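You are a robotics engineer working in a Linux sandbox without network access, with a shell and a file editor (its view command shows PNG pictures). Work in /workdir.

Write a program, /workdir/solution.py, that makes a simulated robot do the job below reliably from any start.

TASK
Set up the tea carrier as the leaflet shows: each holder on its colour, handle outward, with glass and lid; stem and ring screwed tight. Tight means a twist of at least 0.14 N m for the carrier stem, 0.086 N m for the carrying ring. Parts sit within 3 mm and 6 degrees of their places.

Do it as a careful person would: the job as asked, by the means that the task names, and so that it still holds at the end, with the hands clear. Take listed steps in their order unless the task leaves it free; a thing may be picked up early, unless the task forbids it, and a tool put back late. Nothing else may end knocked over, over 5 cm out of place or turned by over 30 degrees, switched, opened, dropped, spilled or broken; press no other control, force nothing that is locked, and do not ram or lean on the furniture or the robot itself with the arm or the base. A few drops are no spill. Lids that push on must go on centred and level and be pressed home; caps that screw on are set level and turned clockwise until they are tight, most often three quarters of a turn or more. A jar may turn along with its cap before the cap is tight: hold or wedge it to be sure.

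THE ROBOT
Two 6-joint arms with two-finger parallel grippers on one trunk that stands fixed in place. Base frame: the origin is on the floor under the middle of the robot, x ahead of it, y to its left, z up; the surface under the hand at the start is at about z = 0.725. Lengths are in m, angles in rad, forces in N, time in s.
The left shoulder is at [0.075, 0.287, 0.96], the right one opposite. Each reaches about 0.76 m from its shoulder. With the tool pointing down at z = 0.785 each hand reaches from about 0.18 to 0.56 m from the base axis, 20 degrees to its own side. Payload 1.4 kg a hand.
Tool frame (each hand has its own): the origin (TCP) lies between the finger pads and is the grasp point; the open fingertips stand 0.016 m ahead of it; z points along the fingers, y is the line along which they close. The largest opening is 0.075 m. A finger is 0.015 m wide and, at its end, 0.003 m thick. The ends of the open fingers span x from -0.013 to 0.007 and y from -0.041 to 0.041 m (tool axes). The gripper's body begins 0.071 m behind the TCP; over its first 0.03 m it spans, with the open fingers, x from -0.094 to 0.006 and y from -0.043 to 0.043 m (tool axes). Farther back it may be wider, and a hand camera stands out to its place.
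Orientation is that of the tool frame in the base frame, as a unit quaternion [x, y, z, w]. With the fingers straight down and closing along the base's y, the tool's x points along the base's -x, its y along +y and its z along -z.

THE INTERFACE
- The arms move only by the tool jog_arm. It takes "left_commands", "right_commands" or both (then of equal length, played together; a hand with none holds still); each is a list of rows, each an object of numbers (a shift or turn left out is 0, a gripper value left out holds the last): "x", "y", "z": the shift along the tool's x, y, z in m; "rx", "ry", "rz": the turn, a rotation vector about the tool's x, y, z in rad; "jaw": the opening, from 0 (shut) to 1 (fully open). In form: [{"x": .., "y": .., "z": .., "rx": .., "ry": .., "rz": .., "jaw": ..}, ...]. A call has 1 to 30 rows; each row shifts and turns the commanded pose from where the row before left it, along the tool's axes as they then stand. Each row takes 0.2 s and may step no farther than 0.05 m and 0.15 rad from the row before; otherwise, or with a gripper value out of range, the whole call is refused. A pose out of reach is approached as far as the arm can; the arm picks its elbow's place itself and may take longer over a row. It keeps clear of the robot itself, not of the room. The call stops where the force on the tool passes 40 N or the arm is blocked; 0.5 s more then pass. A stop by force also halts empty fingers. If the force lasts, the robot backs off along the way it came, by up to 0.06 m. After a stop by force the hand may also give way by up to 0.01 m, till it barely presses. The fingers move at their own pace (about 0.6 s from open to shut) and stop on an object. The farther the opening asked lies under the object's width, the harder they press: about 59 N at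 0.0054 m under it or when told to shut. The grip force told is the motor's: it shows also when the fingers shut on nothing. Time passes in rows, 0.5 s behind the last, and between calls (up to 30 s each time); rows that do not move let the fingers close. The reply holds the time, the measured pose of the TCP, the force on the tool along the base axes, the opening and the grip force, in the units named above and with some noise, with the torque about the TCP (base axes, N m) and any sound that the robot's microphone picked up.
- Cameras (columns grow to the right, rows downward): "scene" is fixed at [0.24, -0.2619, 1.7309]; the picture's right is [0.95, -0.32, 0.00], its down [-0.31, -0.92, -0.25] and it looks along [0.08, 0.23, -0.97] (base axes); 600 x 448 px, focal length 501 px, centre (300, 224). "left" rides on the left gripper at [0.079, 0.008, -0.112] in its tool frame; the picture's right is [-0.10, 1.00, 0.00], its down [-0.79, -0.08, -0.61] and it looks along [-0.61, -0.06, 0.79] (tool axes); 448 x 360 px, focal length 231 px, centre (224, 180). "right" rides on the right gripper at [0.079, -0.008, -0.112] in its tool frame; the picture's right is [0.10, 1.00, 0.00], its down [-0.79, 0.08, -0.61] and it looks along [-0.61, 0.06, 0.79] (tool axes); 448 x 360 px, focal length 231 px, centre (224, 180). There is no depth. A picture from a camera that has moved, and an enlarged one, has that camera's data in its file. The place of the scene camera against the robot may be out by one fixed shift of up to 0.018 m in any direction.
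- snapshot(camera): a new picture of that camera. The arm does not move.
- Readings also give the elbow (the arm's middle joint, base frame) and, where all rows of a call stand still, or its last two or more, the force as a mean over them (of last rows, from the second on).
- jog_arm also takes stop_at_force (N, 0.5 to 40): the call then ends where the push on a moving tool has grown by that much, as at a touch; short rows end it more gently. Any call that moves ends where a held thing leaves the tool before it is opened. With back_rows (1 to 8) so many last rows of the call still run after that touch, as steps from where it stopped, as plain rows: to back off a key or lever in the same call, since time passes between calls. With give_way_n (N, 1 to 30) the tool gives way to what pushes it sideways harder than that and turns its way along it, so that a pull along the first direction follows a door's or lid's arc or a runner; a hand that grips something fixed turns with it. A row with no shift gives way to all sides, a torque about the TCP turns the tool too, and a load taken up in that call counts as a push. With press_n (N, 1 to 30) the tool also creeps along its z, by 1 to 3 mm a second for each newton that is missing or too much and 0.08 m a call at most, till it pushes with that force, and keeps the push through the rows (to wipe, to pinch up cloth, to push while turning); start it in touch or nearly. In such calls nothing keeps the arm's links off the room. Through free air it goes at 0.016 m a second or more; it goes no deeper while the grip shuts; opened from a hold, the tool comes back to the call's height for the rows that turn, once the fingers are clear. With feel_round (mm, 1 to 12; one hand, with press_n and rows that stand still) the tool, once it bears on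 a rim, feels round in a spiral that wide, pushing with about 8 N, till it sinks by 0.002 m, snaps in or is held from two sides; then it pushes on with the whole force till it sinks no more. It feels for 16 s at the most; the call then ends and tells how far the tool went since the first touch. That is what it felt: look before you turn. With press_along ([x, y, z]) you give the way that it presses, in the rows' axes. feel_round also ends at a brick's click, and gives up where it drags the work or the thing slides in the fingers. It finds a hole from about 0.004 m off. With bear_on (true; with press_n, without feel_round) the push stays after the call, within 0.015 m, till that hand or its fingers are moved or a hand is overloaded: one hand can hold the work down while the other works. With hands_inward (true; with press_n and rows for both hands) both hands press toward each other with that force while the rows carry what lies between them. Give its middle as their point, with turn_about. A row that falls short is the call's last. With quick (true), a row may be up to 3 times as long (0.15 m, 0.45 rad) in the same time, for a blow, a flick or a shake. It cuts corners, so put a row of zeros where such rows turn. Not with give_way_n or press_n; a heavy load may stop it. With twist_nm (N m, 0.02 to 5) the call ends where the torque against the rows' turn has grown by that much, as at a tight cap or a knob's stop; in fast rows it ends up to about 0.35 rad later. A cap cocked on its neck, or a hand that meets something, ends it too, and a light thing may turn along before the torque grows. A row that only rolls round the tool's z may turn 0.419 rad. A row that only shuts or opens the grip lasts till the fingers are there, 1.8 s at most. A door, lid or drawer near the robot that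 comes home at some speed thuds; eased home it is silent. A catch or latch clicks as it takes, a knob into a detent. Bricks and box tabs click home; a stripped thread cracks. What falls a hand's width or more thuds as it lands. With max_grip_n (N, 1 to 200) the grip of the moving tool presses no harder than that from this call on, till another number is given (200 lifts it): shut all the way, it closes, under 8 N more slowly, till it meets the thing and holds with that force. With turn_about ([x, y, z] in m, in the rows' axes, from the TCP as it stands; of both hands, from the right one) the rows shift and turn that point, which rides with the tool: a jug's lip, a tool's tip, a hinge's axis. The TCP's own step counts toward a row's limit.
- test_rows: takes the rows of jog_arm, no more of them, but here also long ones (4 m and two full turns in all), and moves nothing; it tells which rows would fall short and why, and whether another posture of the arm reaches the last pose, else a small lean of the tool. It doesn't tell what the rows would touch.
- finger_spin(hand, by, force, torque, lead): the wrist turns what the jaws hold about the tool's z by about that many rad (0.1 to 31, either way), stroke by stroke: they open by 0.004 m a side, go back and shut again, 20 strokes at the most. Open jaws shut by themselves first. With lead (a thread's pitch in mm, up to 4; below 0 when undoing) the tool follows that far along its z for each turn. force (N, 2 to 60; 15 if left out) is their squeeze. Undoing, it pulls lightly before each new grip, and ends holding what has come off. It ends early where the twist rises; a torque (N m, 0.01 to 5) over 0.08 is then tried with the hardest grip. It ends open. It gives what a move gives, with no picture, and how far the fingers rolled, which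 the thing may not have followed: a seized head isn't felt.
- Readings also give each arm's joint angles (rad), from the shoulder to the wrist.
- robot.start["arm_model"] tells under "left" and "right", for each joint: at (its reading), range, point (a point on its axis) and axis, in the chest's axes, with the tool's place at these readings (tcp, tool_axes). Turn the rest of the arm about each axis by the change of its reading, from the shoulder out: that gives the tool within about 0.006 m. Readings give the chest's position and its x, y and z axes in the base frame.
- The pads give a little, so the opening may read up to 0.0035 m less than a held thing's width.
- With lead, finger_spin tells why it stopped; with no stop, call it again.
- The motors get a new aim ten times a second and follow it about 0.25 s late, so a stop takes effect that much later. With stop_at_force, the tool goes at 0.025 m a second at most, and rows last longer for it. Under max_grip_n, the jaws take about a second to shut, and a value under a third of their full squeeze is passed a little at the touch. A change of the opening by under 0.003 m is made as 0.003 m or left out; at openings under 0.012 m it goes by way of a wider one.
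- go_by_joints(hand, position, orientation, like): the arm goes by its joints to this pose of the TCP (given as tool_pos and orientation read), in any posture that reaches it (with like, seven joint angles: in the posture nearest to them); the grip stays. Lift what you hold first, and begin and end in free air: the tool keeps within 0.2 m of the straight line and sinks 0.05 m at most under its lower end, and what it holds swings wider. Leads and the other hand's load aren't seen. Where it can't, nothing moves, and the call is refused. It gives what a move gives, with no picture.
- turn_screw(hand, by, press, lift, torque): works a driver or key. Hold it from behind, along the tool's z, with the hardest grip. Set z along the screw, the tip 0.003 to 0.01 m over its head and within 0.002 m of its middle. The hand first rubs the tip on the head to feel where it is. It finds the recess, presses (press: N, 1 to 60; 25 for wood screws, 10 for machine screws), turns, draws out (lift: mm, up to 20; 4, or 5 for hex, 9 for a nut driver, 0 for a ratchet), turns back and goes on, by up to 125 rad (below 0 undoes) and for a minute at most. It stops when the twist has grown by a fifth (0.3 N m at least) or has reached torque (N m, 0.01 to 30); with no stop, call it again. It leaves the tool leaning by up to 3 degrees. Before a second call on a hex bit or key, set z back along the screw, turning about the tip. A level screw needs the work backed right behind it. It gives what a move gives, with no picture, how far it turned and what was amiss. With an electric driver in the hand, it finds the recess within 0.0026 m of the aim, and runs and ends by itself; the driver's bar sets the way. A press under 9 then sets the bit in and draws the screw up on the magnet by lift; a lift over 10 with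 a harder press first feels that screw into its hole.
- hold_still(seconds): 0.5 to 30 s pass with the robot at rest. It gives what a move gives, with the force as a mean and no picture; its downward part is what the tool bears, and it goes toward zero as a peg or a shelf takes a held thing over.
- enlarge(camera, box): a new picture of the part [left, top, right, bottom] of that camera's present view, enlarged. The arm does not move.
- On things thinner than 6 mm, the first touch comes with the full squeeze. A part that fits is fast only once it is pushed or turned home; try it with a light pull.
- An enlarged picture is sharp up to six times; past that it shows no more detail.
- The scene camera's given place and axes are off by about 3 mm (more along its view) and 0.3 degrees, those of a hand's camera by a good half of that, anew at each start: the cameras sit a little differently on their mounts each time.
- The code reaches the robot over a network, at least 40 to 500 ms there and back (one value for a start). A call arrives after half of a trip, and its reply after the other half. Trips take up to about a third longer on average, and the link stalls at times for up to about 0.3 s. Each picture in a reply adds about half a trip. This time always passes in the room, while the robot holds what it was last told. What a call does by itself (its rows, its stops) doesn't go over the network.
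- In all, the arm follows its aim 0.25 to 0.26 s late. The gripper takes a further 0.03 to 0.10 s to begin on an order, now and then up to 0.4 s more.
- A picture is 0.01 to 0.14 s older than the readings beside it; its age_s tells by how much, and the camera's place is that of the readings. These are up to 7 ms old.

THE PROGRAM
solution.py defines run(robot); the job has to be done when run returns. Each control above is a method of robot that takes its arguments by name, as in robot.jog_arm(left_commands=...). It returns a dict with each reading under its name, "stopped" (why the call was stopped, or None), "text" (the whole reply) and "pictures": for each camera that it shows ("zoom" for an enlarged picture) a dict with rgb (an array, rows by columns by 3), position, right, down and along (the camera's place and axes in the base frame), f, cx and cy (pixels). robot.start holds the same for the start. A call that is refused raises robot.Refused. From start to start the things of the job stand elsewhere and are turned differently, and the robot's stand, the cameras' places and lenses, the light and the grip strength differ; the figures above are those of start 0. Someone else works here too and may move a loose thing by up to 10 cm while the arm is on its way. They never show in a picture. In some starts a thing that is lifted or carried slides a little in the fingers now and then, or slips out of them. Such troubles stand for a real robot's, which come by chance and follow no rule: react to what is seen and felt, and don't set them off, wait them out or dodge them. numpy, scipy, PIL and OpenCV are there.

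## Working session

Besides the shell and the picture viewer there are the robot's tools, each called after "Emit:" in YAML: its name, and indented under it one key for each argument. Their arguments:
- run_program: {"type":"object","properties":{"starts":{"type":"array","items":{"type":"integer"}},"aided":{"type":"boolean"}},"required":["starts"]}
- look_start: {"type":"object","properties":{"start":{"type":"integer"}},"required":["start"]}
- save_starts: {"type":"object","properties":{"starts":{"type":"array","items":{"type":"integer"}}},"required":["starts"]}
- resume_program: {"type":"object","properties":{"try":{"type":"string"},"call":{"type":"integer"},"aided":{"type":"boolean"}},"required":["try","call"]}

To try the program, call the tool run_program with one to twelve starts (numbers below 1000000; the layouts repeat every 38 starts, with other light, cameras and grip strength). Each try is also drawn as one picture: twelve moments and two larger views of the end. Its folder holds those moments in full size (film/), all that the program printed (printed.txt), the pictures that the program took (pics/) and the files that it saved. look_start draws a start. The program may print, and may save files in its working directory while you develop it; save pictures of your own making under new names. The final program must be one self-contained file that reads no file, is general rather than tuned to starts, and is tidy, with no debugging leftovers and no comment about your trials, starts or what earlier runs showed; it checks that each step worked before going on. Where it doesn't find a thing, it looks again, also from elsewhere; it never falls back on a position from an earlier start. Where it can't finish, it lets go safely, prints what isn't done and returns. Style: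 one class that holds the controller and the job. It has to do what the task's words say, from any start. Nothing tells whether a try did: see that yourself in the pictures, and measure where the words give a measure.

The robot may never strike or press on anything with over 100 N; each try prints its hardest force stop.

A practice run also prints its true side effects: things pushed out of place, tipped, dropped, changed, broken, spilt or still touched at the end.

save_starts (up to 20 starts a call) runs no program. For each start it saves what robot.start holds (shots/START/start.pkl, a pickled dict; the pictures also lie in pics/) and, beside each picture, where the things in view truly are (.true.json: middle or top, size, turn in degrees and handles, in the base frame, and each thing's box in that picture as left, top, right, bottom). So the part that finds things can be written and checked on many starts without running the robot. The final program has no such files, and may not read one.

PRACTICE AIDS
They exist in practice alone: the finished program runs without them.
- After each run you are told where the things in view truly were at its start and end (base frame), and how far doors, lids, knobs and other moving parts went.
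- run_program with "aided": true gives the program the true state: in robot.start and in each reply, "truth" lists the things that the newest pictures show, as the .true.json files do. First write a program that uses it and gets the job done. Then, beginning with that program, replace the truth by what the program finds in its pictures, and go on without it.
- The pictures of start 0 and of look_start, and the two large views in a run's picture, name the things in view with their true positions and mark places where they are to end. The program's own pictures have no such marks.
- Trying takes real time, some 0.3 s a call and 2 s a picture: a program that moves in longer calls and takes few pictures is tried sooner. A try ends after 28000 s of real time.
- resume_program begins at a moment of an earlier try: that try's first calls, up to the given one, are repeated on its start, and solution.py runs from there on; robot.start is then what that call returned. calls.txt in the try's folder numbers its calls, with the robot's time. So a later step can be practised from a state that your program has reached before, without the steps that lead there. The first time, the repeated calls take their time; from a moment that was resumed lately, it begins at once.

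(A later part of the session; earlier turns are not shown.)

Emit:
run_program:
  starts: [361,368,375,379,384,391,396,402,409,419]

```text
start 361: the program ran to its end; ended at 3395 s after 1481 calls; force stops 0; side effects: none; picture: runs/041_start361/film.png
truly, at the start (base frame, m): tea carrier middle [0.469, -0.002, 0.734], turned -96.0 degrees; red glass holder middle [0.437, 0.178, 0.743], turned 98.0 degrees; small tea glass middle [0.346, -0.196, 0.764], turned -8.0 degrees; tea lid middle [0.791, 0.256, 0.738], turned 100.0 degrees; yellow glass holder middle [0.351, 0.268, 0.743], turned 8.0 degrees; small tea glass middle [0.429, -0.193, 0.764], turned -90.0 degrees; tea lid middle [0.654, 0.115, 0.738], turned -56.0 degrees; green glass holder middle [0.347, 0.157, 0.743], turned -2.0 degrees; small tea glass middle [0.526, -0.163, 0.764], turned -78.0 degrees; tea lid middle [0.672, 0.027, 0.738], turned -105.0 degrees; blue glass holder middle [0.547, 0.174, 0.743], turned -3.0 degrees; small tea glass middle [0.362, -0.304, 0.764], turned -36.0 degrees; tea lid middle [0.644, -0.077, 0.738], turned -92.0 degrees; white glass holder middle [0.45, 0.286, 0.743], turned -146.0 degrees; small tea glass middle [0.467, -0.289, 0.764], turned -125.0 degrees; tea lid middle [0.669, -0.276, 0.738], turned -87.0 degrees
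truly, at the end (base frame, m): tea carrier middle [0.47, -0.003, 0.734], turned -96.0 degrees; red glass holder middle [0.395, 0.005, 0.747], turned 174.0 degrees; small tea glass middle [0.527, 0.03, 0.772], turned 11.0 degrees; tea lid middle [0.528, 0.03, 0.819], turned 52.0 degrees; yellow glass holder middle [0.439, -0.07, 0.747], turned -114.0 degrees; small tea glass middle [0.519, -0.047, 0.772], turned -83.0 degrees; tea lid middle [0.404, 0.004, 0.819], turned -72.0 degrees; green glass holder middle [0.524, -0.053, 0.747], turned -43.0 degrees; small tea glass middle [0.403, 0.004, 0.772], turned -65.0 degrees; tea lid middle [0.518, -0.047, 0.819], turned -118.0 degrees; blue glass holder middle [0.534, 0.034, 0.747], turned 30.0 degrees; small tea glass middle [0.456, 0.061, 0.772], turned 6.0 degrees; tea lid middle [0.443, -0.063, 0.819], turned -79.0 degrees; white glass holder middle [0.454, 0.07, 0.747], turned 102.0 degrees; small tea glass middle [0.442, -0.063, 0.772], turned -62.0 degrees; tea lid middle [0.457, 0.061, 0.819], turned -56.0 degrees
Mishap: the lid for the blue place is not where it was
Mishap: the lid for the blue place is not where it was
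The stem is tight at 0.36 N m
The ring is tight at 0.25 N m
Not done: nothing

start 368: the program ran to its end; ended at 3656 s after 1452 calls; force stops 0; side effects: none; picture: runs/041_start368/film.png
truly, at the start (base frame, m): tea carrier middle [0.449, -0.037, 0.734], turned -91.0 degrees; red glass holder middle [0.457, 0.128, 0.743], turned 35.0 degrees; small tea glass middle [0.337, -0.227, 0.764], turned 105.0 degrees; tea lid middle [0.63, 0.125, 0.738], turned -90.0 degrees; yellow glass holder middle [0.347, 0.222, 0.743], turned 43.0 degrees; small tea glass middle [0.424, -0.218, 0.764], turned -119.0 degrees; tea lid middle [0.615, 0.041, 0.738], turned -79.0 degrees; green glass holder middle [0.366, 0.129, 0.743], turned 47.0 degrees; small tea glass middle [0.55, -0.224, 0.764], turned -32.0 degrees; tea lid middle [0.772, -0.325, 0.738], turned -120.0 degrees; blue glass holder middle [0.545, 0.13, 0.743], turned 53.0 degrees; small tea glass middle [0.344, -0.305, 0.764], turned 17.0 degrees; tea lid middle [0.622, -0.118, 0.738], turned -103.0 degrees; white glass holder middle [0.441, 0.223, 0.743], turned -78.0 degrees; small tea glass middle [0.464, -0.316, 0.764], turned -85.0 degrees; tea lid middle [0.632, -0.232, 0.738], turned -97.0 degrees
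truly, at the end (base frame, m): tea carrier middle [0.449, -0.037, 0.734], turned -92.0 degrees; red glass holder middle [0.374, -0.036, 0.747], turned 178.0 degrees; small tea glass middle [0.43, 0.025, 0.772], turned 93.0 degrees; tea lid middle [0.502, -0.077, 0.819], turned -106.0 degrees; yellow glass holder middle [0.425, -0.108, 0.747], turned -109.0 degrees; tea lid middle [0.428, -0.099, 0.819], turned -78.0 degrees; green glass holder middle [0.508, -0.083, 0.747], turned -38.0 degrees; small tea glass middle [0.383, -0.035, 0.772], turned -15.0 degrees; tea lid middle [0.431, 0.026, 0.819], turned -53.0 degrees; blue glass holder middle [0.511, 0.005, 0.747], turned 34.0 degrees; small tea glass middle [0.501, -0.077, 0.772], turned 41.0 degrees; tea lid middle [0.383, -0.037, 0.819], turned -74.0 degrees; white glass holder middle [0.427, 0.034, 0.747], turned 107.0 degrees; small tea glass middle [0.504, 0.001, 0.772], turned -19.0 degrees; tea lid middle [0.504, 0.0, 0.819], turned -71.0 degrees; carrier sugar bowl middle [0.449, -0.038, 0.873], turned -119.0 degrees
Mishap: the ring is not where it was
Mishap: the ring is not where it was
The stem is tight at 0.33 N m
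The ring is tight at 0.33 N m
Not done: nothing

start 375: the program ran to its end; ended at 1993 s after 1030 calls; force stops 0; side effects: none; picture: runs/041_start375/film.png
truly, at the start (base frame, m): tea carrier middle [0.332, -0.093, 0.734], turned -91.0 degrees; red glass holder middle [0.359, 0.062, 0.743], turned 8.0 degrees; small tea glass middle [0.238, -0.28, 0.764], turned -91.0 degrees; tea lid middle [0.548, 0.136, 0.738], turned -152.0 degrees; yellow glass holder middle [0.258, 0.165, 0.743], turned 170.0 degrees; small tea glass middle [0.55, -0.345, 0.764], turned -21.0 degrees; tea lid middle [0.567, 0.007, 0.738], turned -72.0 degrees; green glass holder middle [0.256, 0.072, 0.743], turned 26.0 degrees; small tea glass middle [0.421, -0.272, 0.764], turned 11.0 degrees; tea lid middle [0.531, -0.08, 0.738], turned -69.0 degrees; blue glass holder middle [0.461, 0.074, 0.743], turned 73.0 degrees; small tea glass middle [0.219, -0.352, 0.764], turned -166.0 degrees; tea lid middle [0.533, -0.165, 0.738], turned -91.0 degrees; white glass holder middle [0.359, 0.209, 0.743], turned -124.0 degrees; small tea glass middle [0.299, -0.373, 0.764], turned -106.0 degrees; tea lid middle [0.515, -0.245, 0.738], turned 67.0 degrees
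truly, at the end (base frame, m): tea carrier middle [0.332, -0.093, 0.734], turned -91.0 degrees; red glass holder middle [0.258, -0.092, 0.747], turned 179.0 degrees; small tea glass middle [0.312, -0.031, 0.772], turned -129.0 degrees; tea lid middle [0.384, -0.134, 0.819], turned 172.0 degrees; yellow glass holder middle [0.308, -0.164, 0.747], turned -109.0 degrees; small tea glass middle [0.311, -0.155, 0.772], turned 29.0 degrees; tea lid middle [0.313, -0.031, 0.819], turned -94.0 degrees; green glass holder middle [0.391, -0.139, 0.747], turned -38.0 degrees; small tea glass middle [0.266, -0.091, 0.772], turned 63.0 degrees; tea lid middle [0.387, -0.055, 0.819], turned -60.0 degrees; blue glass holder middle [0.393, -0.051, 0.747], turned 35.0 degrees; small tea glass middle [0.384, -0.133, 0.772], turned -179.0 degrees; tea lid middle [0.311, -0.156, 0.819], turned -78.0 degrees; white glass holder middle [0.31, -0.022, 0.747], turned 106.0 degrees; small tea glass middle [0.385, -0.055, 0.772], turned -30.0 degrees; tea lid middle [0.266, -0.093, 0.819], turned 95.0 degrees
The stem is tight at 0.43 N m
The ring is tight at 0.41 N m
Not done: nothing

start 379: the program ran to its end; ended at 2419 s after 1000 calls; force stops 0; side effects: none; picture: runs/041_start379/film.png
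truly, at the start (base frame, m): tea carrier middle [0.362, -0.048, 0.734], turned -89.0 degrees; red glass holder middle [0.357, 0.128, 0.743], turned 35.0 degrees; small tea glass middle [0.234, -0.234, 0.764], turned -10.0 degrees; tea lid middle [0.558, 0.143, 0.738], turned -89.0 degrees; yellow glass holder middle [0.263, 0.221, 0.743], turned 43.0 degrees; small tea glass middle [0.314, -0.22, 0.764], turned 156.0 degrees; tea lid middle [0.519, 0.05, 0.738], turned -81.0 degrees; green glass holder middle [0.257, 0.115, 0.743], turned 44.0 degrees; small tea glass middle [0.48, -0.21, 0.764], turned 94.0 degrees; tea lid middle [0.553, -0.032, 0.738], turned -108.0 degrees; blue glass holder middle [0.464, 0.137, 0.743], turned 56.0 degrees; small tea glass middle [0.26, -0.315, 0.764], turned 63.0 degrees; tea lid middle [0.558, -0.139, 0.738], turned 109.0 degrees; white glass holder middle [0.348, 0.218, 0.743], turned -87.0 degrees; small tea glass middle [0.359, -0.34, 0.764], turned 64.0 degrees; tea lid middle [0.636, -0.34, 0.738], turned -127.0 degrees
truly, at the end (base frame, m): tea carrier middle [0.362, -0.048, 0.734], turned -89.0 degrees; red glass holder middle [0.287, -0.048, 0.747], turned -179.0 degrees; small tea glass middle [0.34, 0.015, 0.772], turned 25.0 degrees; tea lid middle [0.416, -0.087, 0.819], turned -114.0 degrees; yellow glass holder middle [0.339, -0.119, 0.747], turned -107.0 degrees; small tea glass middle [0.341, -0.111, 0.772], turned 158.0 degrees; tea lid middle [0.415, -0.009, 0.819], turned -94.0 degrees; green glass holder middle [0.422, -0.09, 0.747], turned -35.0 degrees; small tea glass middle [0.296, -0.049, 0.772], turned 146.0 degrees; tea lid middle [0.341, 0.016, 0.819], turned -101.0 degrees; blue glass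 holder middle [0.422, -0.003, 0.747], turned 37.0 degrees; small tea glass middle [0.416, -0.086, 0.772], turned 113.0 degrees; tea lid middle [0.296, -0.049, 0.819], turned 139.0 degrees; white glass holder middle [0.337, 0.022, 0.747], turned 109.0 degrees; small tea glass middle [0.414, -0.008, 0.772], turned 100.0 degrees; tea lid middle [0.343, -0.11, 0.819], turned -95.0 degrees
The stem is tight at 0.39 N m
The ring is tight at 0.33 N m
Not done: nothing

start 384: the program ran to its end; ended at 2229 s after 1017 calls; force stops 0; side effects: none; picture: runs/041_start384/film.png
truly, at the start (base frame, m): tea carrier middle [0.401, -0.102, 0.734], turned -93.0 degrees; red glass holder middle [0.392, 0.062, 0.743], turned 35.0 degrees; small tea glass middle [0.334, -0.28, 0.764], turned -90.0 degrees; tea lid middle [0.589, 0.074, 0.738], turned -93.0 degrees; yellow glass holder middle [0.309, 0.151, 0.743], turned -15.0 degrees; small tea glass middle [0.414, -0.272, 0.764], turned -74.0 degrees; tea lid middle [0.596, -0.008, 0.738], turned 140.0 degrees; green glass holder middle [0.287, 0.061, 0.743], turned 108.0 degrees; small tea glass middle [0.507, -0.299, 0.764], turned -84.0 degrees; tea lid middle [0.563, -0.099, 0.738], turned 85.0 degrees; blue glass holder middle [0.495, 0.08, 0.743], turned 53.0 degrees; small tea glass middle [0.297, -0.394, 0.764], turned -19.0 degrees; tea lid middle [0.599, -0.187, 0.738], turned -123.0 degrees; white glass holder middle [0.404, 0.17, 0.743], turned 59.0 degrees; small tea glass middle [0.396, -0.373, 0.764], turned -108.0 degrees; tea lid middle [0.608, -0.296, 0.738], turned -5.0 degrees
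truly, at the end (base frame, m): tea carrier middle [0.401, -0.102, 0.734], turned -94.0 degrees; red glass holder middle [0.326, -0.098, 0.747], turned 177.0 degrees; tea lid middle [0.457, -0.068, 0.819], turned -111.0 degrees; yellow glass holder middle [0.373, -0.171, 0.747], turned -111.0 degrees; small tea glass middle [0.376, -0.163, 0.772], turned -47.0 degrees; tea lid middle [0.383, -0.038, 0.819], turned 124.0 degrees; green glass holder middle [0.457, -0.15, 0.747], turned -41.0 degrees; small tea glass middle [0.451, -0.144, 0.772], turned -58.0 degrees; tea lid middle [0.452, -0.144, 0.819], turned 54.0 degrees; blue glass holder middle [0.464, -0.061, 0.747], turned 32.0 degrees; small tea glass middle [0.384, -0.037, 0.772], turned 57.0 degrees; tea lid middle [0.376, -0.163, 0.819], turned -112.0 degrees; white glass holder middle [0.382, -0.03, 0.747], turned 105.0 degrees; small tea glass middle [0.457, -0.067, 0.772], turned -57.0 degrees; tea lid middle [0.336, -0.098, 0.819], turned 30.0 degrees; carrier sugar bowl middle [0.401, -0.102, 0.873], turned -170.0 degrees
Mishap: the holder for the green place is not where it was
The stem is tight at 0.39 N m
The ring is tight at 0.29 N m
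Not done: nothing

start 391: the program ran to its end; ended at 2038 s after 1092 calls; force stops 0; side effects: none; picture: runs/041_start391/film.png
truly, at the start (base frame, m): tea carrier middle [0.436, 0.001, 0.734], turned -92.0 degrees; red glass holder middle [0.457, 0.178, 0.743], turned 35.0 degrees; small tea glass middle [0.653, -0.161, 0.764], turned -11.0 degrees; tea lid middle [0.637, 0.163, 0.738], turned -91.0 degrees; yellow glass holder middle [0.353, 0.308, 0.743], turned 121.0 degrees; small tea glass middle [0.398, -0.171, 0.764], turned -79.0 degrees; tea lid middle [0.609, 0.086, 0.738], turned -103.0 degrees; green glass holder middle [0.356, 0.17, 0.743], turned 48.0 degrees; small tea glass middle [0.532, -0.17, 0.764], turned -175.0 degrees; tea lid middle [0.634, -0.001, 0.738], turned -67.0 degrees; blue glass holder middle [0.545, 0.18, 0.743], turned 53.0 degrees; small tea glass middle [0.355, -0.266, 0.764], turned 169.0 degrees; tea lid middle [0.598, -0.082, 0.738], turned -91.0 degrees; white glass holder middle [0.454, 0.27, 0.743], turned 59.0 degrees; small tea glass middle [0.448, -0.256, 0.764], turned -101.0 degrees; tea lid middle [0.752, -0.267, 0.738], turned 146.0 degrees
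truly, at the end (base frame, m): tea carrier middle [0.437, 0.001, 0.734], turned -92.0 degrees; red glass holder middle [0.363, 0.003, 0.747], turned 178.0 degrees; small tea glass middle [0.418, 0.063, 0.772], turned 16.0 degrees; tea lid middle [0.415, -0.062, 0.819], turned -121.0 degrees; yellow glass holder middle [0.411, -0.07, 0.747], turned -112.0 degrees; small tea glass middle [0.489, -0.041, 0.772], turned -67.0 degrees; tea lid middle [0.493, 0.037, 0.819], turned -110.0 degrees; green glass holder middle [0.495, -0.046, 0.747], turned -38.0 degrees; tea lid middle [0.49, -0.041, 0.819], turned -86.0 degrees; blue glass holder middle [0.499, 0.041, 0.747], turned 34.0 degrees; small tea glass middle [0.492, 0.037, 0.772], turned -156.0 degrees; tea lid middle [0.372, 0.003, 0.819], turned -65.0 degrees; white glass holder middle [0.417, 0.072, 0.747], turned 105.0 degrees; small tea glass middle [0.414, -0.062, 0.772], turned -105.0 degrees; tea lid middle [0.42, 0.064, 0.819], turned -146.0 degrees; carrier sugar bowl middle [0.437, 0.0, 0.873], turned -108.0 degrees
The stem is tight at 0.43 N m
The ring is tight at 0.43 N m
Not done: nothing

start 396: the program ran to its end; ended at 1795 s after 954 calls; force stops 0; side effects: none; picture: runs/041_start396/film.png
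truly, at the start (base frame, m): tea carrier middle [0.35, -0.045, 0.734], turned -90.0 degrees; red glass holder middle [0.357, 0.128, 0.743], turned 35.0 degrees; small tea glass middle [0.227, -0.221, 0.764], turned 2.0 degrees; tea lid middle [0.537, 0.134, 0.738], turned -87.0 degrees; yellow glass holder middle [0.266, 0.219, 0.743], turned 41.0 degrees; small tea glass middle [0.339, -0.214, 0.764], turned -162.0 degrees; tea lid middle [0.514, 0.038, 0.738], turned -104.0 degrees; green glass holder middle [0.259, 0.128, 0.743], turned 33.0 degrees; small tea glass middle [0.424, -0.228, 0.764], turned -78.0 degrees; tea lid middle [0.552, -0.04, 0.738], turned -96.0 degrees; blue glass holder middle [0.445, 0.13, 0.743], turned 53.0 degrees; small tea glass middle [0.248, -0.301, 0.764], turned 108.0 degrees; tea lid middle [0.56, -0.133, 0.738], turned -81.0 degrees; white glass holder middle [0.354, 0.22, 0.743], turned 59.0 degrees; small tea glass middle [0.349, -0.354, 0.764], turned 43.0 degrees; tea lid middle [0.558, -0.212, 0.738], turned -102.0 degrees
truly, at the end (base frame, m): tea carrier middle [0.35, -0.045, 0.734], turned -90.0 degrees; red glass holder middle [0.276, -0.045, 0.747], turned 180.0 degrees; small tea glass middle [0.404, -0.083, 0.772], turned 6.0 degrees; tea lid middle [0.404, -0.006, 0.819], turned -109.0 degrees; yellow glass holder middle [0.326, -0.115, 0.747], turned -108.0 degrees; small tea glass middle [0.404, -0.006, 0.772], turned -147.0 degrees; tea lid middle [0.329, 0.018, 0.819], turned -140.0 degrees; green glass holder middle [0.41, -0.089, 0.747], turned -36.0 degrees; small tea glass middle [0.284, -0.045, 0.772], turned -24.0 degrees; tea lid middle [0.404, -0.083, 0.819], turned -101.0 degrees; blue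 glass holder middle [0.411, -0.002, 0.747], turned 36.0 degrees; small tea glass middle [0.329, 0.018, 0.772], turned 108.0 degrees; tea lid middle [0.33, -0.108, 0.819], turned -68.0 degrees; white glass holder middle [0.327, 0.026, 0.747], turned 108.0 degrees; tea lid middle [0.284, -0.044, 0.819], turned -61.0 degrees; carrier sugar bowl middle [0.35, -0.045, 0.873], turned 93.0 degrees
The stem is tight at 0.50 N m
The ring is tight at 0.35 N m
Not done: nothing

start 402: the program ran to its end; ended at 1919 s after 1028 calls; force stops 0; side effects: none; picture: runs/041_start402/film.png
truly, at the start (base frame, m): tea carrier middle [0.366, 0.001, 0.734], turned -88.0 degrees; red glass holder middle [0.403, 0.16, 0.743], turned 11.0 degrees; small tea glass middle [0.291, -0.183, 0.764], turned -85.0 degrees; tea lid middle [0.579, 0.167, 0.738], turned -91.0 degrees; yellow glass holder middle [0.316, 0.269, 0.743], turned 41.0 degrees; small tea glass middle [0.386, -0.161, 0.764], turned -89.0 degrees; tea lid middle [0.58, 0.091, 0.738], turned -85.0 degrees; green glass holder middle [0.301, 0.178, 0.743], turned 52.0 degrees; small tea glass middle [0.477, -0.156, 0.764], turned -76.0 degrees; tea lid middle [0.559, 0.008, 0.738], turned 144.0 degrees; blue glass holder middle [0.493, 0.203, 0.743], turned 1.0 degrees; small tea glass middle [0.364, -0.236, 0.764], turned 12.0 degrees; tea lid middle [0.618, -0.1, 0.738], turned -88.0 degrees; white glass holder middle [0.401, 0.26, 0.743], turned 69.0 degrees; small tea glass middle [0.61, -0.194, 0.764], turned -93.0 degrees; tea lid middle [0.738, -0.285, 0.738], turned -166.0 degrees
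truly, at the end (base frame, m): tea carrier middle [0.367, 0.001, 0.734], turned -88.0 degrees; red glass holder middle [0.292, -0.001, 0.747], turned -178.0 degrees; small tea glass middle [0.418, 0.041, 0.772], turned -78.0 degrees; tea lid middle [0.301, -0.002, 0.819], turned -128.0 degrees; yellow glass holder middle [0.345, -0.071, 0.747], turned -107.0 degrees; small tea glass middle [0.347, -0.063, 0.772], turned -76.0 degrees; green glass holder middle [0.429, -0.041, 0.747], turned -34.0 degrees; small tea glass middle [0.301, -0.001, 0.772], turned -61.0 degrees; tea lid middle [0.348, -0.062, 0.819], turned 142.0 degrees; blue glass holder middle [0.425, 0.047, 0.747], turned 38.0 degrees; small tea glass middle [0.344, 0.063, 0.772], turned 62.0 degrees; tea lid middle [0.418, 0.042, 0.819], turned -70.0 degrees; white glass holder middle [0.341, 0.071, 0.747], turned 110.0 degrees; tea lid middle [0.345, 0.063, 0.819], turned -138.0 degrees; carrier sugar bowl middle [0.367, 0.001, 0.873], turned -105.0 degrees; copper bowl cover middle [0.367, 0.001, 0.893], turned -151.0 degrees
The stem is tight at 0.32 N m
The ring is tight at 0.25 N m
Not done: nothing

start 409: the program ran to its end; ended at 1916 s after 1034 calls; force stops 0; side effects: none; picture: runs/041_start409/film.png
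truly, at the start (base frame, m): tea carrier middle [0.326, -0.094, 0.734], turned -84.0 degrees; red glass holder middle [0.357, 0.078, 0.743], turned 35.0 degrees; small tea glass middle [0.246, -0.295, 0.764], turned -56.0 degrees; tea lid middle [0.551, 0.069, 0.738], turned -66.0 degrees; yellow glass holder middle [0.266, 0.169, 0.743], turned 41.0 degrees; small tea glass middle [0.358, -0.309, 0.764], turned 21.0 degrees; tea lid middle [0.541, -0.02, 0.738], turned 102.0 degrees; green glass holder middle [0.266, 0.079, 0.743], turned 47.0 degrees; small tea glass middle [0.433, -0.267, 0.764], turned -93.0 degrees; tea lid middle [0.53, -0.095, 0.738], turned -90.0 degrees; blue glass holder middle [0.445, 0.08, 0.743], turned 53.0 degrees; small tea glass middle [0.25, -0.39, 0.764], turned 174.0 degrees; tea lid middle [0.544, -0.176, 0.738], turned -126.0 degrees; white glass holder middle [0.354, 0.17, 0.743], turned 59.0 degrees; small tea glass middle [0.333, -0.398, 0.764], turned -115.0 degrees; tea lid middle [0.581, -0.355, 0.738], turned -62.0 degrees
truly, at the end (base frame, m): tea carrier middle [0.326, -0.094, 0.734], turned -84.0 degrees; red glass holder middle [0.252, -0.102, 0.747], turned -175.0 degrees; small tea glass middle [0.299, -0.034, 0.772], turned -12.0 degrees; tea lid middle [0.313, -0.159, 0.819], turned -108.0 degrees; yellow glass holder middle [0.309, -0.167, 0.747], turned -103.0 degrees; small tea glass middle [0.382, -0.126, 0.772], turned 44.0 degrees; tea lid middle [0.382, -0.127, 0.819], turned 109.0 degrees; green glass holder middle [0.39, -0.131, 0.747], turned -30.0 degrees; small tea glass middle [0.311, -0.158, 0.772], turned -94.0 degrees; tea lid middle [0.375, -0.049, 0.819], turned -73.0 degrees; blue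 glass holder middle [0.381, -0.044, 0.747], turned 41.0 degrees; small tea glass middle [0.374, -0.049, 0.772], turned -125.0 degrees; tea lid middle [0.259, -0.1, 0.819], turned -90.0 degrees; white glass holder middle [0.296, -0.025, 0.747], turned 114.0 degrees; small tea glass middle [0.259, -0.101, 0.772], turned -50.0 degrees; tea lid middle [0.3, -0.032, 0.819], turned -8.0 degrees
The stem is tight at 0.42 N m
The ring is tight at 0.33 N m
Not done: nothing

start 419: the program ran to its end; ended at 2262 s after 1144 calls; force stops 0; side effects: none; picture: runs/041_start419/film.png
truly, at the start (base frame, m): tea carrier middle [0.465, -0.007, 0.734], turned -89.0 degrees; red glass holder middle [0.457, 0.178, 0.743], turned 35.0 degrees; small tea glass middle [0.346, -0.164, 0.764], turned -55.0 degrees; tea lid middle [0.653, 0.182, 0.738], turned -84.0 degrees; yellow glass holder middle [0.358, 0.282, 0.743], turned 105.0 degrees; small tea glass middle [0.449, -0.185, 0.764], turned 80.0 degrees; tea lid middle [0.631, 0.082, 0.738], turned 19.0 degrees; green glass holder middle [0.356, 0.154, 0.743], turned 39.0 degrees; small tea glass middle [0.528, -0.163, 0.764], turned -104.0 degrees; tea lid middle [0.63, 0.005, 0.738], turned -90.0 degrees; blue glass holder middle [0.548, 0.177, 0.743], turned 56.0 degrees; small tea glass middle [0.343, -0.3, 0.764], turned 25.0 degrees; tea lid middle [0.656, -0.079, 0.738], turned 142.0 degrees; white glass holder middle [0.454, 0.27, 0.743], turned 59.0 degrees; small tea glass middle [0.46, -0.279, 0.764], turned -81.0 degrees; tea lid middle [0.679, -0.184, 0.738], turned -15.0 degrees
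truly, at the end (base frame, m): tea carrier middle [0.466, -0.008, 0.734], turned -89.0 degrees; red glass holder middle [0.391, -0.009, 0.747], turned -179.0 degrees; small tea glass middle [0.445, 0.056, 0.772], turned -37.0 degrees; tea lid middle [0.4, -0.01, 0.819], turned -114.0 degrees; yellow glass holder middle [0.444, -0.079, 0.747], turned -108.0 degrees; small tea glass middle [0.52, -0.046, 0.772], turned 81.0 degrees; tea lid middle [0.519, 0.031, 0.819], turned 7.0 degrees; green glass holder middle [0.527, -0.051, 0.747], turned -36.0 degrees; small tea glass middle [0.4, -0.008, 0.772], turned -94.0 degrees; tea lid middle [0.521, -0.046, 0.819], turned -85.0 degrees; blue glass holder middle [0.525, 0.037, 0.747], turned 37.0 degrees; small tea glass middle [0.519, 0.032, 0.772], turned 32.0 degrees; tea lid middle [0.446, 0.055, 0.819], turned 161.0 degrees; white glass holder middle [0.442, 0.063, 0.747], turned 109.0 degrees; tea lid middle [0.446, -0.071, 0.819], turned 6.0 degrees; carrier sugar bowl middle [0.466, -0.008, 0.873], turned -139.0 degrees
The stem is tight at 0.30 N m
The ring is tight at 0.29 N m
Not done: nothing
```

```bash
cd /workdir; cmp solution.py dev/clean_041.py && echo "solution.py = version of run 041"; python - <<'E'
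from PIL import Image
import glob
print(Image.open('runs/041_start361/film.png').size, sorted(glob.glob('runs/041_start361/film/*'))[-3:])
E
cat > dev/m41.py <<'E'
import numpy as np
# true end positions (mm) and turns as reported for run 041: tray; holders red..white; glasses; lids; bowl/cover
D={361:((470,-3,-96),[(395,5,174),(439,-70,-114),(524,-53,-43),(534,34,30),(454,70,102)],[(527,30),(519,-47),(403,4),(456,61),(442,-63)],[(528,30),(404,4),(518,-47),(443,-63),(457,61)]),
368:((449,-37,-92),[(374,-36,178),(425,-108,-109),(508,-83,-38),(511,5,34),(427,34,107)],[(430,25),(383,-35),(501,-77),(504,1)],[(502,-77),(428,-99),(431,26),(383,-37),(504,0)]),
375:((332,-93,-91),[(258,-92,179),(308,-164,-109),(391,-139,-38),(393,-51,35),(310,-22,106)],[(312,-31),(311,-155),(266,-91),(384,-133),(385,-55)],[(384,-134),(313,-31),(387,-55),(311,-156),(266,-93)]),
379:((362,-48,-89),[(287,-48,-179),(339,-119,-107),(422,-90,-35),(422,-3,37),(337,22,109)],[(340,15),(341,-111),(296,-49),(416,-86),(414,-8)],[(416,-87),(415,-9),(341,16),(296,-49),(343,-110)]),
384:((401,-102,-94),[(326,-98,177),(373,-171,-111),(457,-150,-41),(464,-61,32),(382,-30,105)],[(376,-163),(451,-144),(384,-37),(457,-67)],[(457,-68),(383,-38),(452,-144),(376,-163),(336,-98)]),
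391:((437,1,-92),[(363,3,178),(411,-70,-112),(495,-46,-38),(499,41,34),(417,72,105)],[(418,63),(489,-41),(492,37),(414,-62)],[(415,-62),(493,37),(490,-41),(372,3),(420,64)]),
396:((350,-45,-90),[(276,-45,180),(326,-115,-108),(410,-89,-36),(411,-2,36),(327,26,108)],[(404,-83),(404,-6),(284,-45),(329,18)],[(404,-6),(329,18),(404,-83),(330,-108),(284,-44)]),
402:((367,1,-88),[(292,-1,-178),(345,-71,-107),(429,-41,-34),(425,47,38),(341,71,110)],[(418,41),(347,-63),(301,-1),(344,63)],[(301,-2),(348,-62),(418,42),(345,63)]),
409:((326,-94,-84),[(252,-102,-175),(309,-167,-103),(390,-131,-30),(381,-44,41),(296,-25,114)],[(299,-34),(382,-126),(311,-158),(374,-49),(259,-101)],[(313,-159),(382,-127),(375,-49),(259,-100),(300,-32)]),
419:((466,-8,-89),[(391,-9,-179),(444,-79,-108),(527,-51,-36),(525,37,37),(442,63,109)],[(445,56),(520,-46),(400,-8),(519,32)],[(400,-10),(519,31),(521,-46),(446,55),(446,-71)])}
for s,(t,H,G,L) in D.items():
    a=np.radians(t[2]-90+72*np.arange(5));u=np.c_[np.cos(a),np.sin(a)];S=np.array(t[:2])+66*u;H=np.array(H,float)
    h=np.radians(H[:,2]);c=H[:,:2]-8.7*np.c_[np.cos(h),np.sin(h)]
    off=lambda P:max(np.linalg.norm(S-p,axis=1).min() for p in P)
    print(s,'holder %.1f mm %.0f deg, glass %.1f mm, lid %.1f mm'%(np.linalg.norm(c-S,axis=1).max(),abs((H[:,2]-np.degrees(a)+180)%360-180).max(),off(G),off(L)))
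E
python dev/m41.py
```

```text
solution.py = version of run 041
(1280, 1000) ['runs/041_start361/film/09_2375s.png', 'runs/041_start361/film/10_3079s.png', 'runs/041_start361/film/11_3395s.png']
361 holder 1.4 mm 1 deg, glass 1.4 mm, lid 1.1 mm
368 holder 1.6 mm 1 deg, glass 1.7 mm, lid 2.3 mm
375 holder 1.1 mm 1 deg, glass 1.3 mm, lid 1.5 mm
379 holder 1.5 mm 0 deg, glass 1.7 mm, lid 1.7 mm
384 holder 1.5 mm 1 deg, glass 1.4 mm, lid 2.0 mm
391 holder 1.8 mm 2 deg, glass 1.7 mm, lid 1.7 mm
396 holder 1.4 mm 0 deg, glass 1.0 mm, lid 1.0 mm
402 holder 1.3 mm 1 deg, glass 1.9 mm, lid 1.1 mm
409 holder 1.3 mm 1 deg, glass 1.5 mm, lid 1.9 mm
419 holder 0.7 mm 1 deg, glass 1.7 mm, lid 1.6 mm
```

View /workdir/runs/041_start361/film.png

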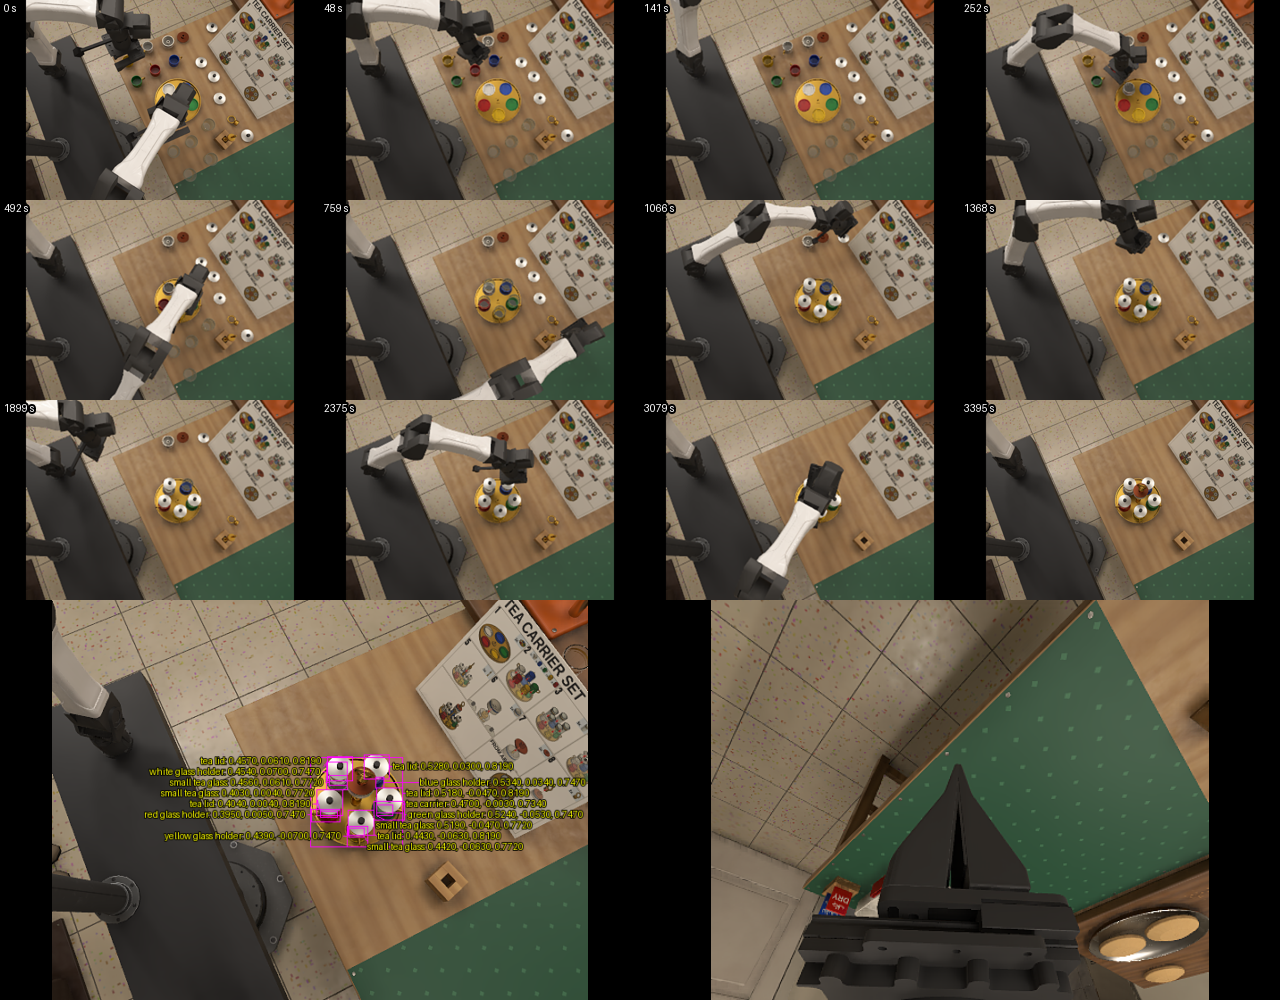

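```bash
cd /workdir; python - <<'E'
import glob,cv2,numpy as np
tiles=[]
for s in (361,368,375,379,384,391,396,402,409,419):
    fs=sorted(glob.glob('runs/041_start%d/pics/*zoom.png'%s),key=lambda f:int(f.split('/')[-1].split('_')[0]))[-3:]
    for f in fs[1:]:
        im=cv2.resize(cv2.imread(f),(336,270),interpolation=cv2.INTER_AREA);cv2.putText(im,'%d:%s'%(s,f.split('/')[-1].split('_')[0]),(4,262),0,.55,(255,255,0),2);tiles.append(im)
cv2.imwrite('dev/n.png',np.vstack([np.hstack(tiles[k:k+4]) for k in range(0,20,4)]))
E
sed -n 1,32p solution.py; tail -22 solution.py; grep -c "^class " solution.py; grep -n -i -E "truth|trial|start [0-9]|run [0-9]|debug|open\(|pickle" solution.py
```

```text
"""Sets up the tea carrier as its leaflet shows, with the hand cameras as the only eyes.

One Kalman filter estimates the errors of both arms together with the pose of every part. Each
picture corrects it by matching the parts' outlines. Poses are 4 x 4 matrices, lengths are in m.
"""
from functools import partial
from itertools import product
from types import SimpleNamespace as Item

import cv2
import numpy as np
from numpy.linalg import inv, norm
from scipy.linalg import block_diag
from scipy.spatial import Delaunay
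from scipy.spatial.transform import Rotation

TABLE = 0.725
UP = np.array([0.0, 0.0, 1.0])
MM, DEGREE = 0.001, np.pi / 180


# ---------------------------------------------------------------- poses

def unit(vector):
    return vector / np.maximum(norm(vector, axis=-1, keepdims=True), 1e-12)


def wrap(angle):
    return (angle + np.pi) % (2 * np.pi) - np.pi


def heading(angle):
    def work(self):
        self.get_bearings()
        for kind in SEAT_HEIGHTS:
            self.complete(kind)

    def withdraw(self):
        self.let_go()
        for arm in self.arms:
            self.park(arm)

    def run(self):
        """Does the job, takes the hands clear even if it fails, and tells what is not done."""
        for phase in (self.work, self.withdraw):
            try:
                phase()
            except (LookupError, *self.mishaps) as mishap:
                print("Stopped:", mishap)
        print("Not done:", ", ".join(part.name for part in self.parts if not part.done) or "nothing")


def run(robot):
    TeaCarrierJob(robot).run()
1
```

View /workdir/dev/n.png

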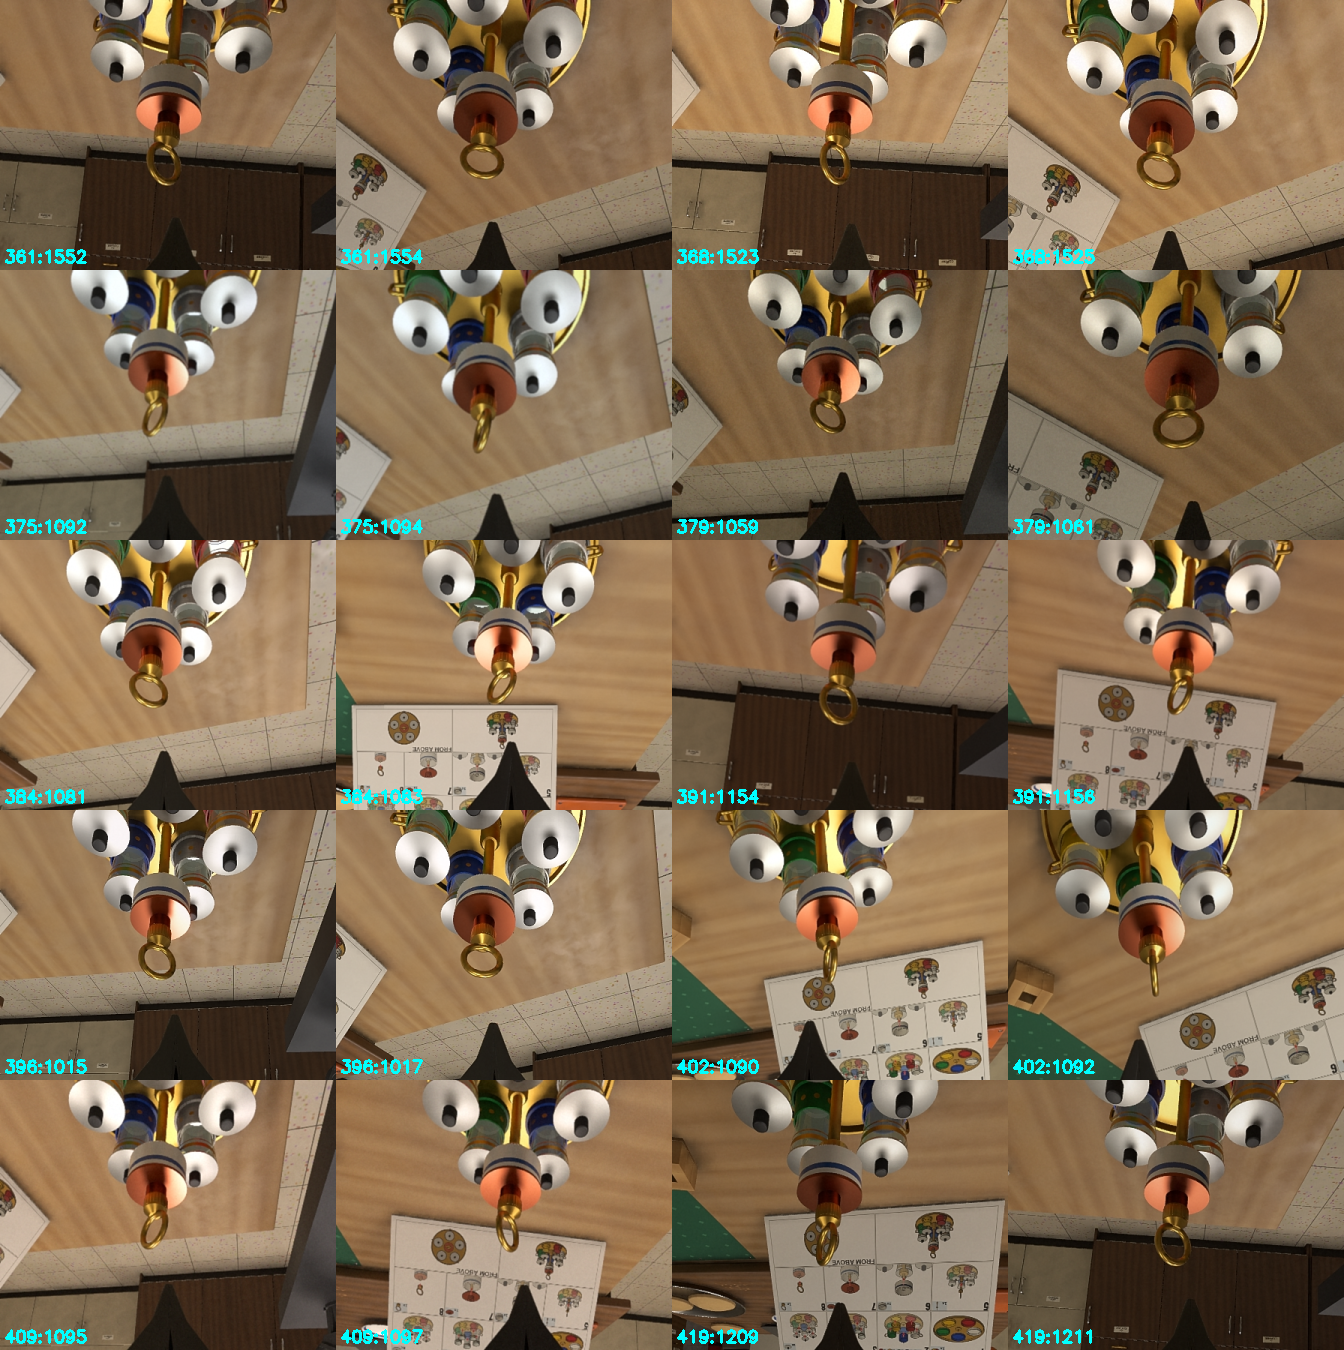

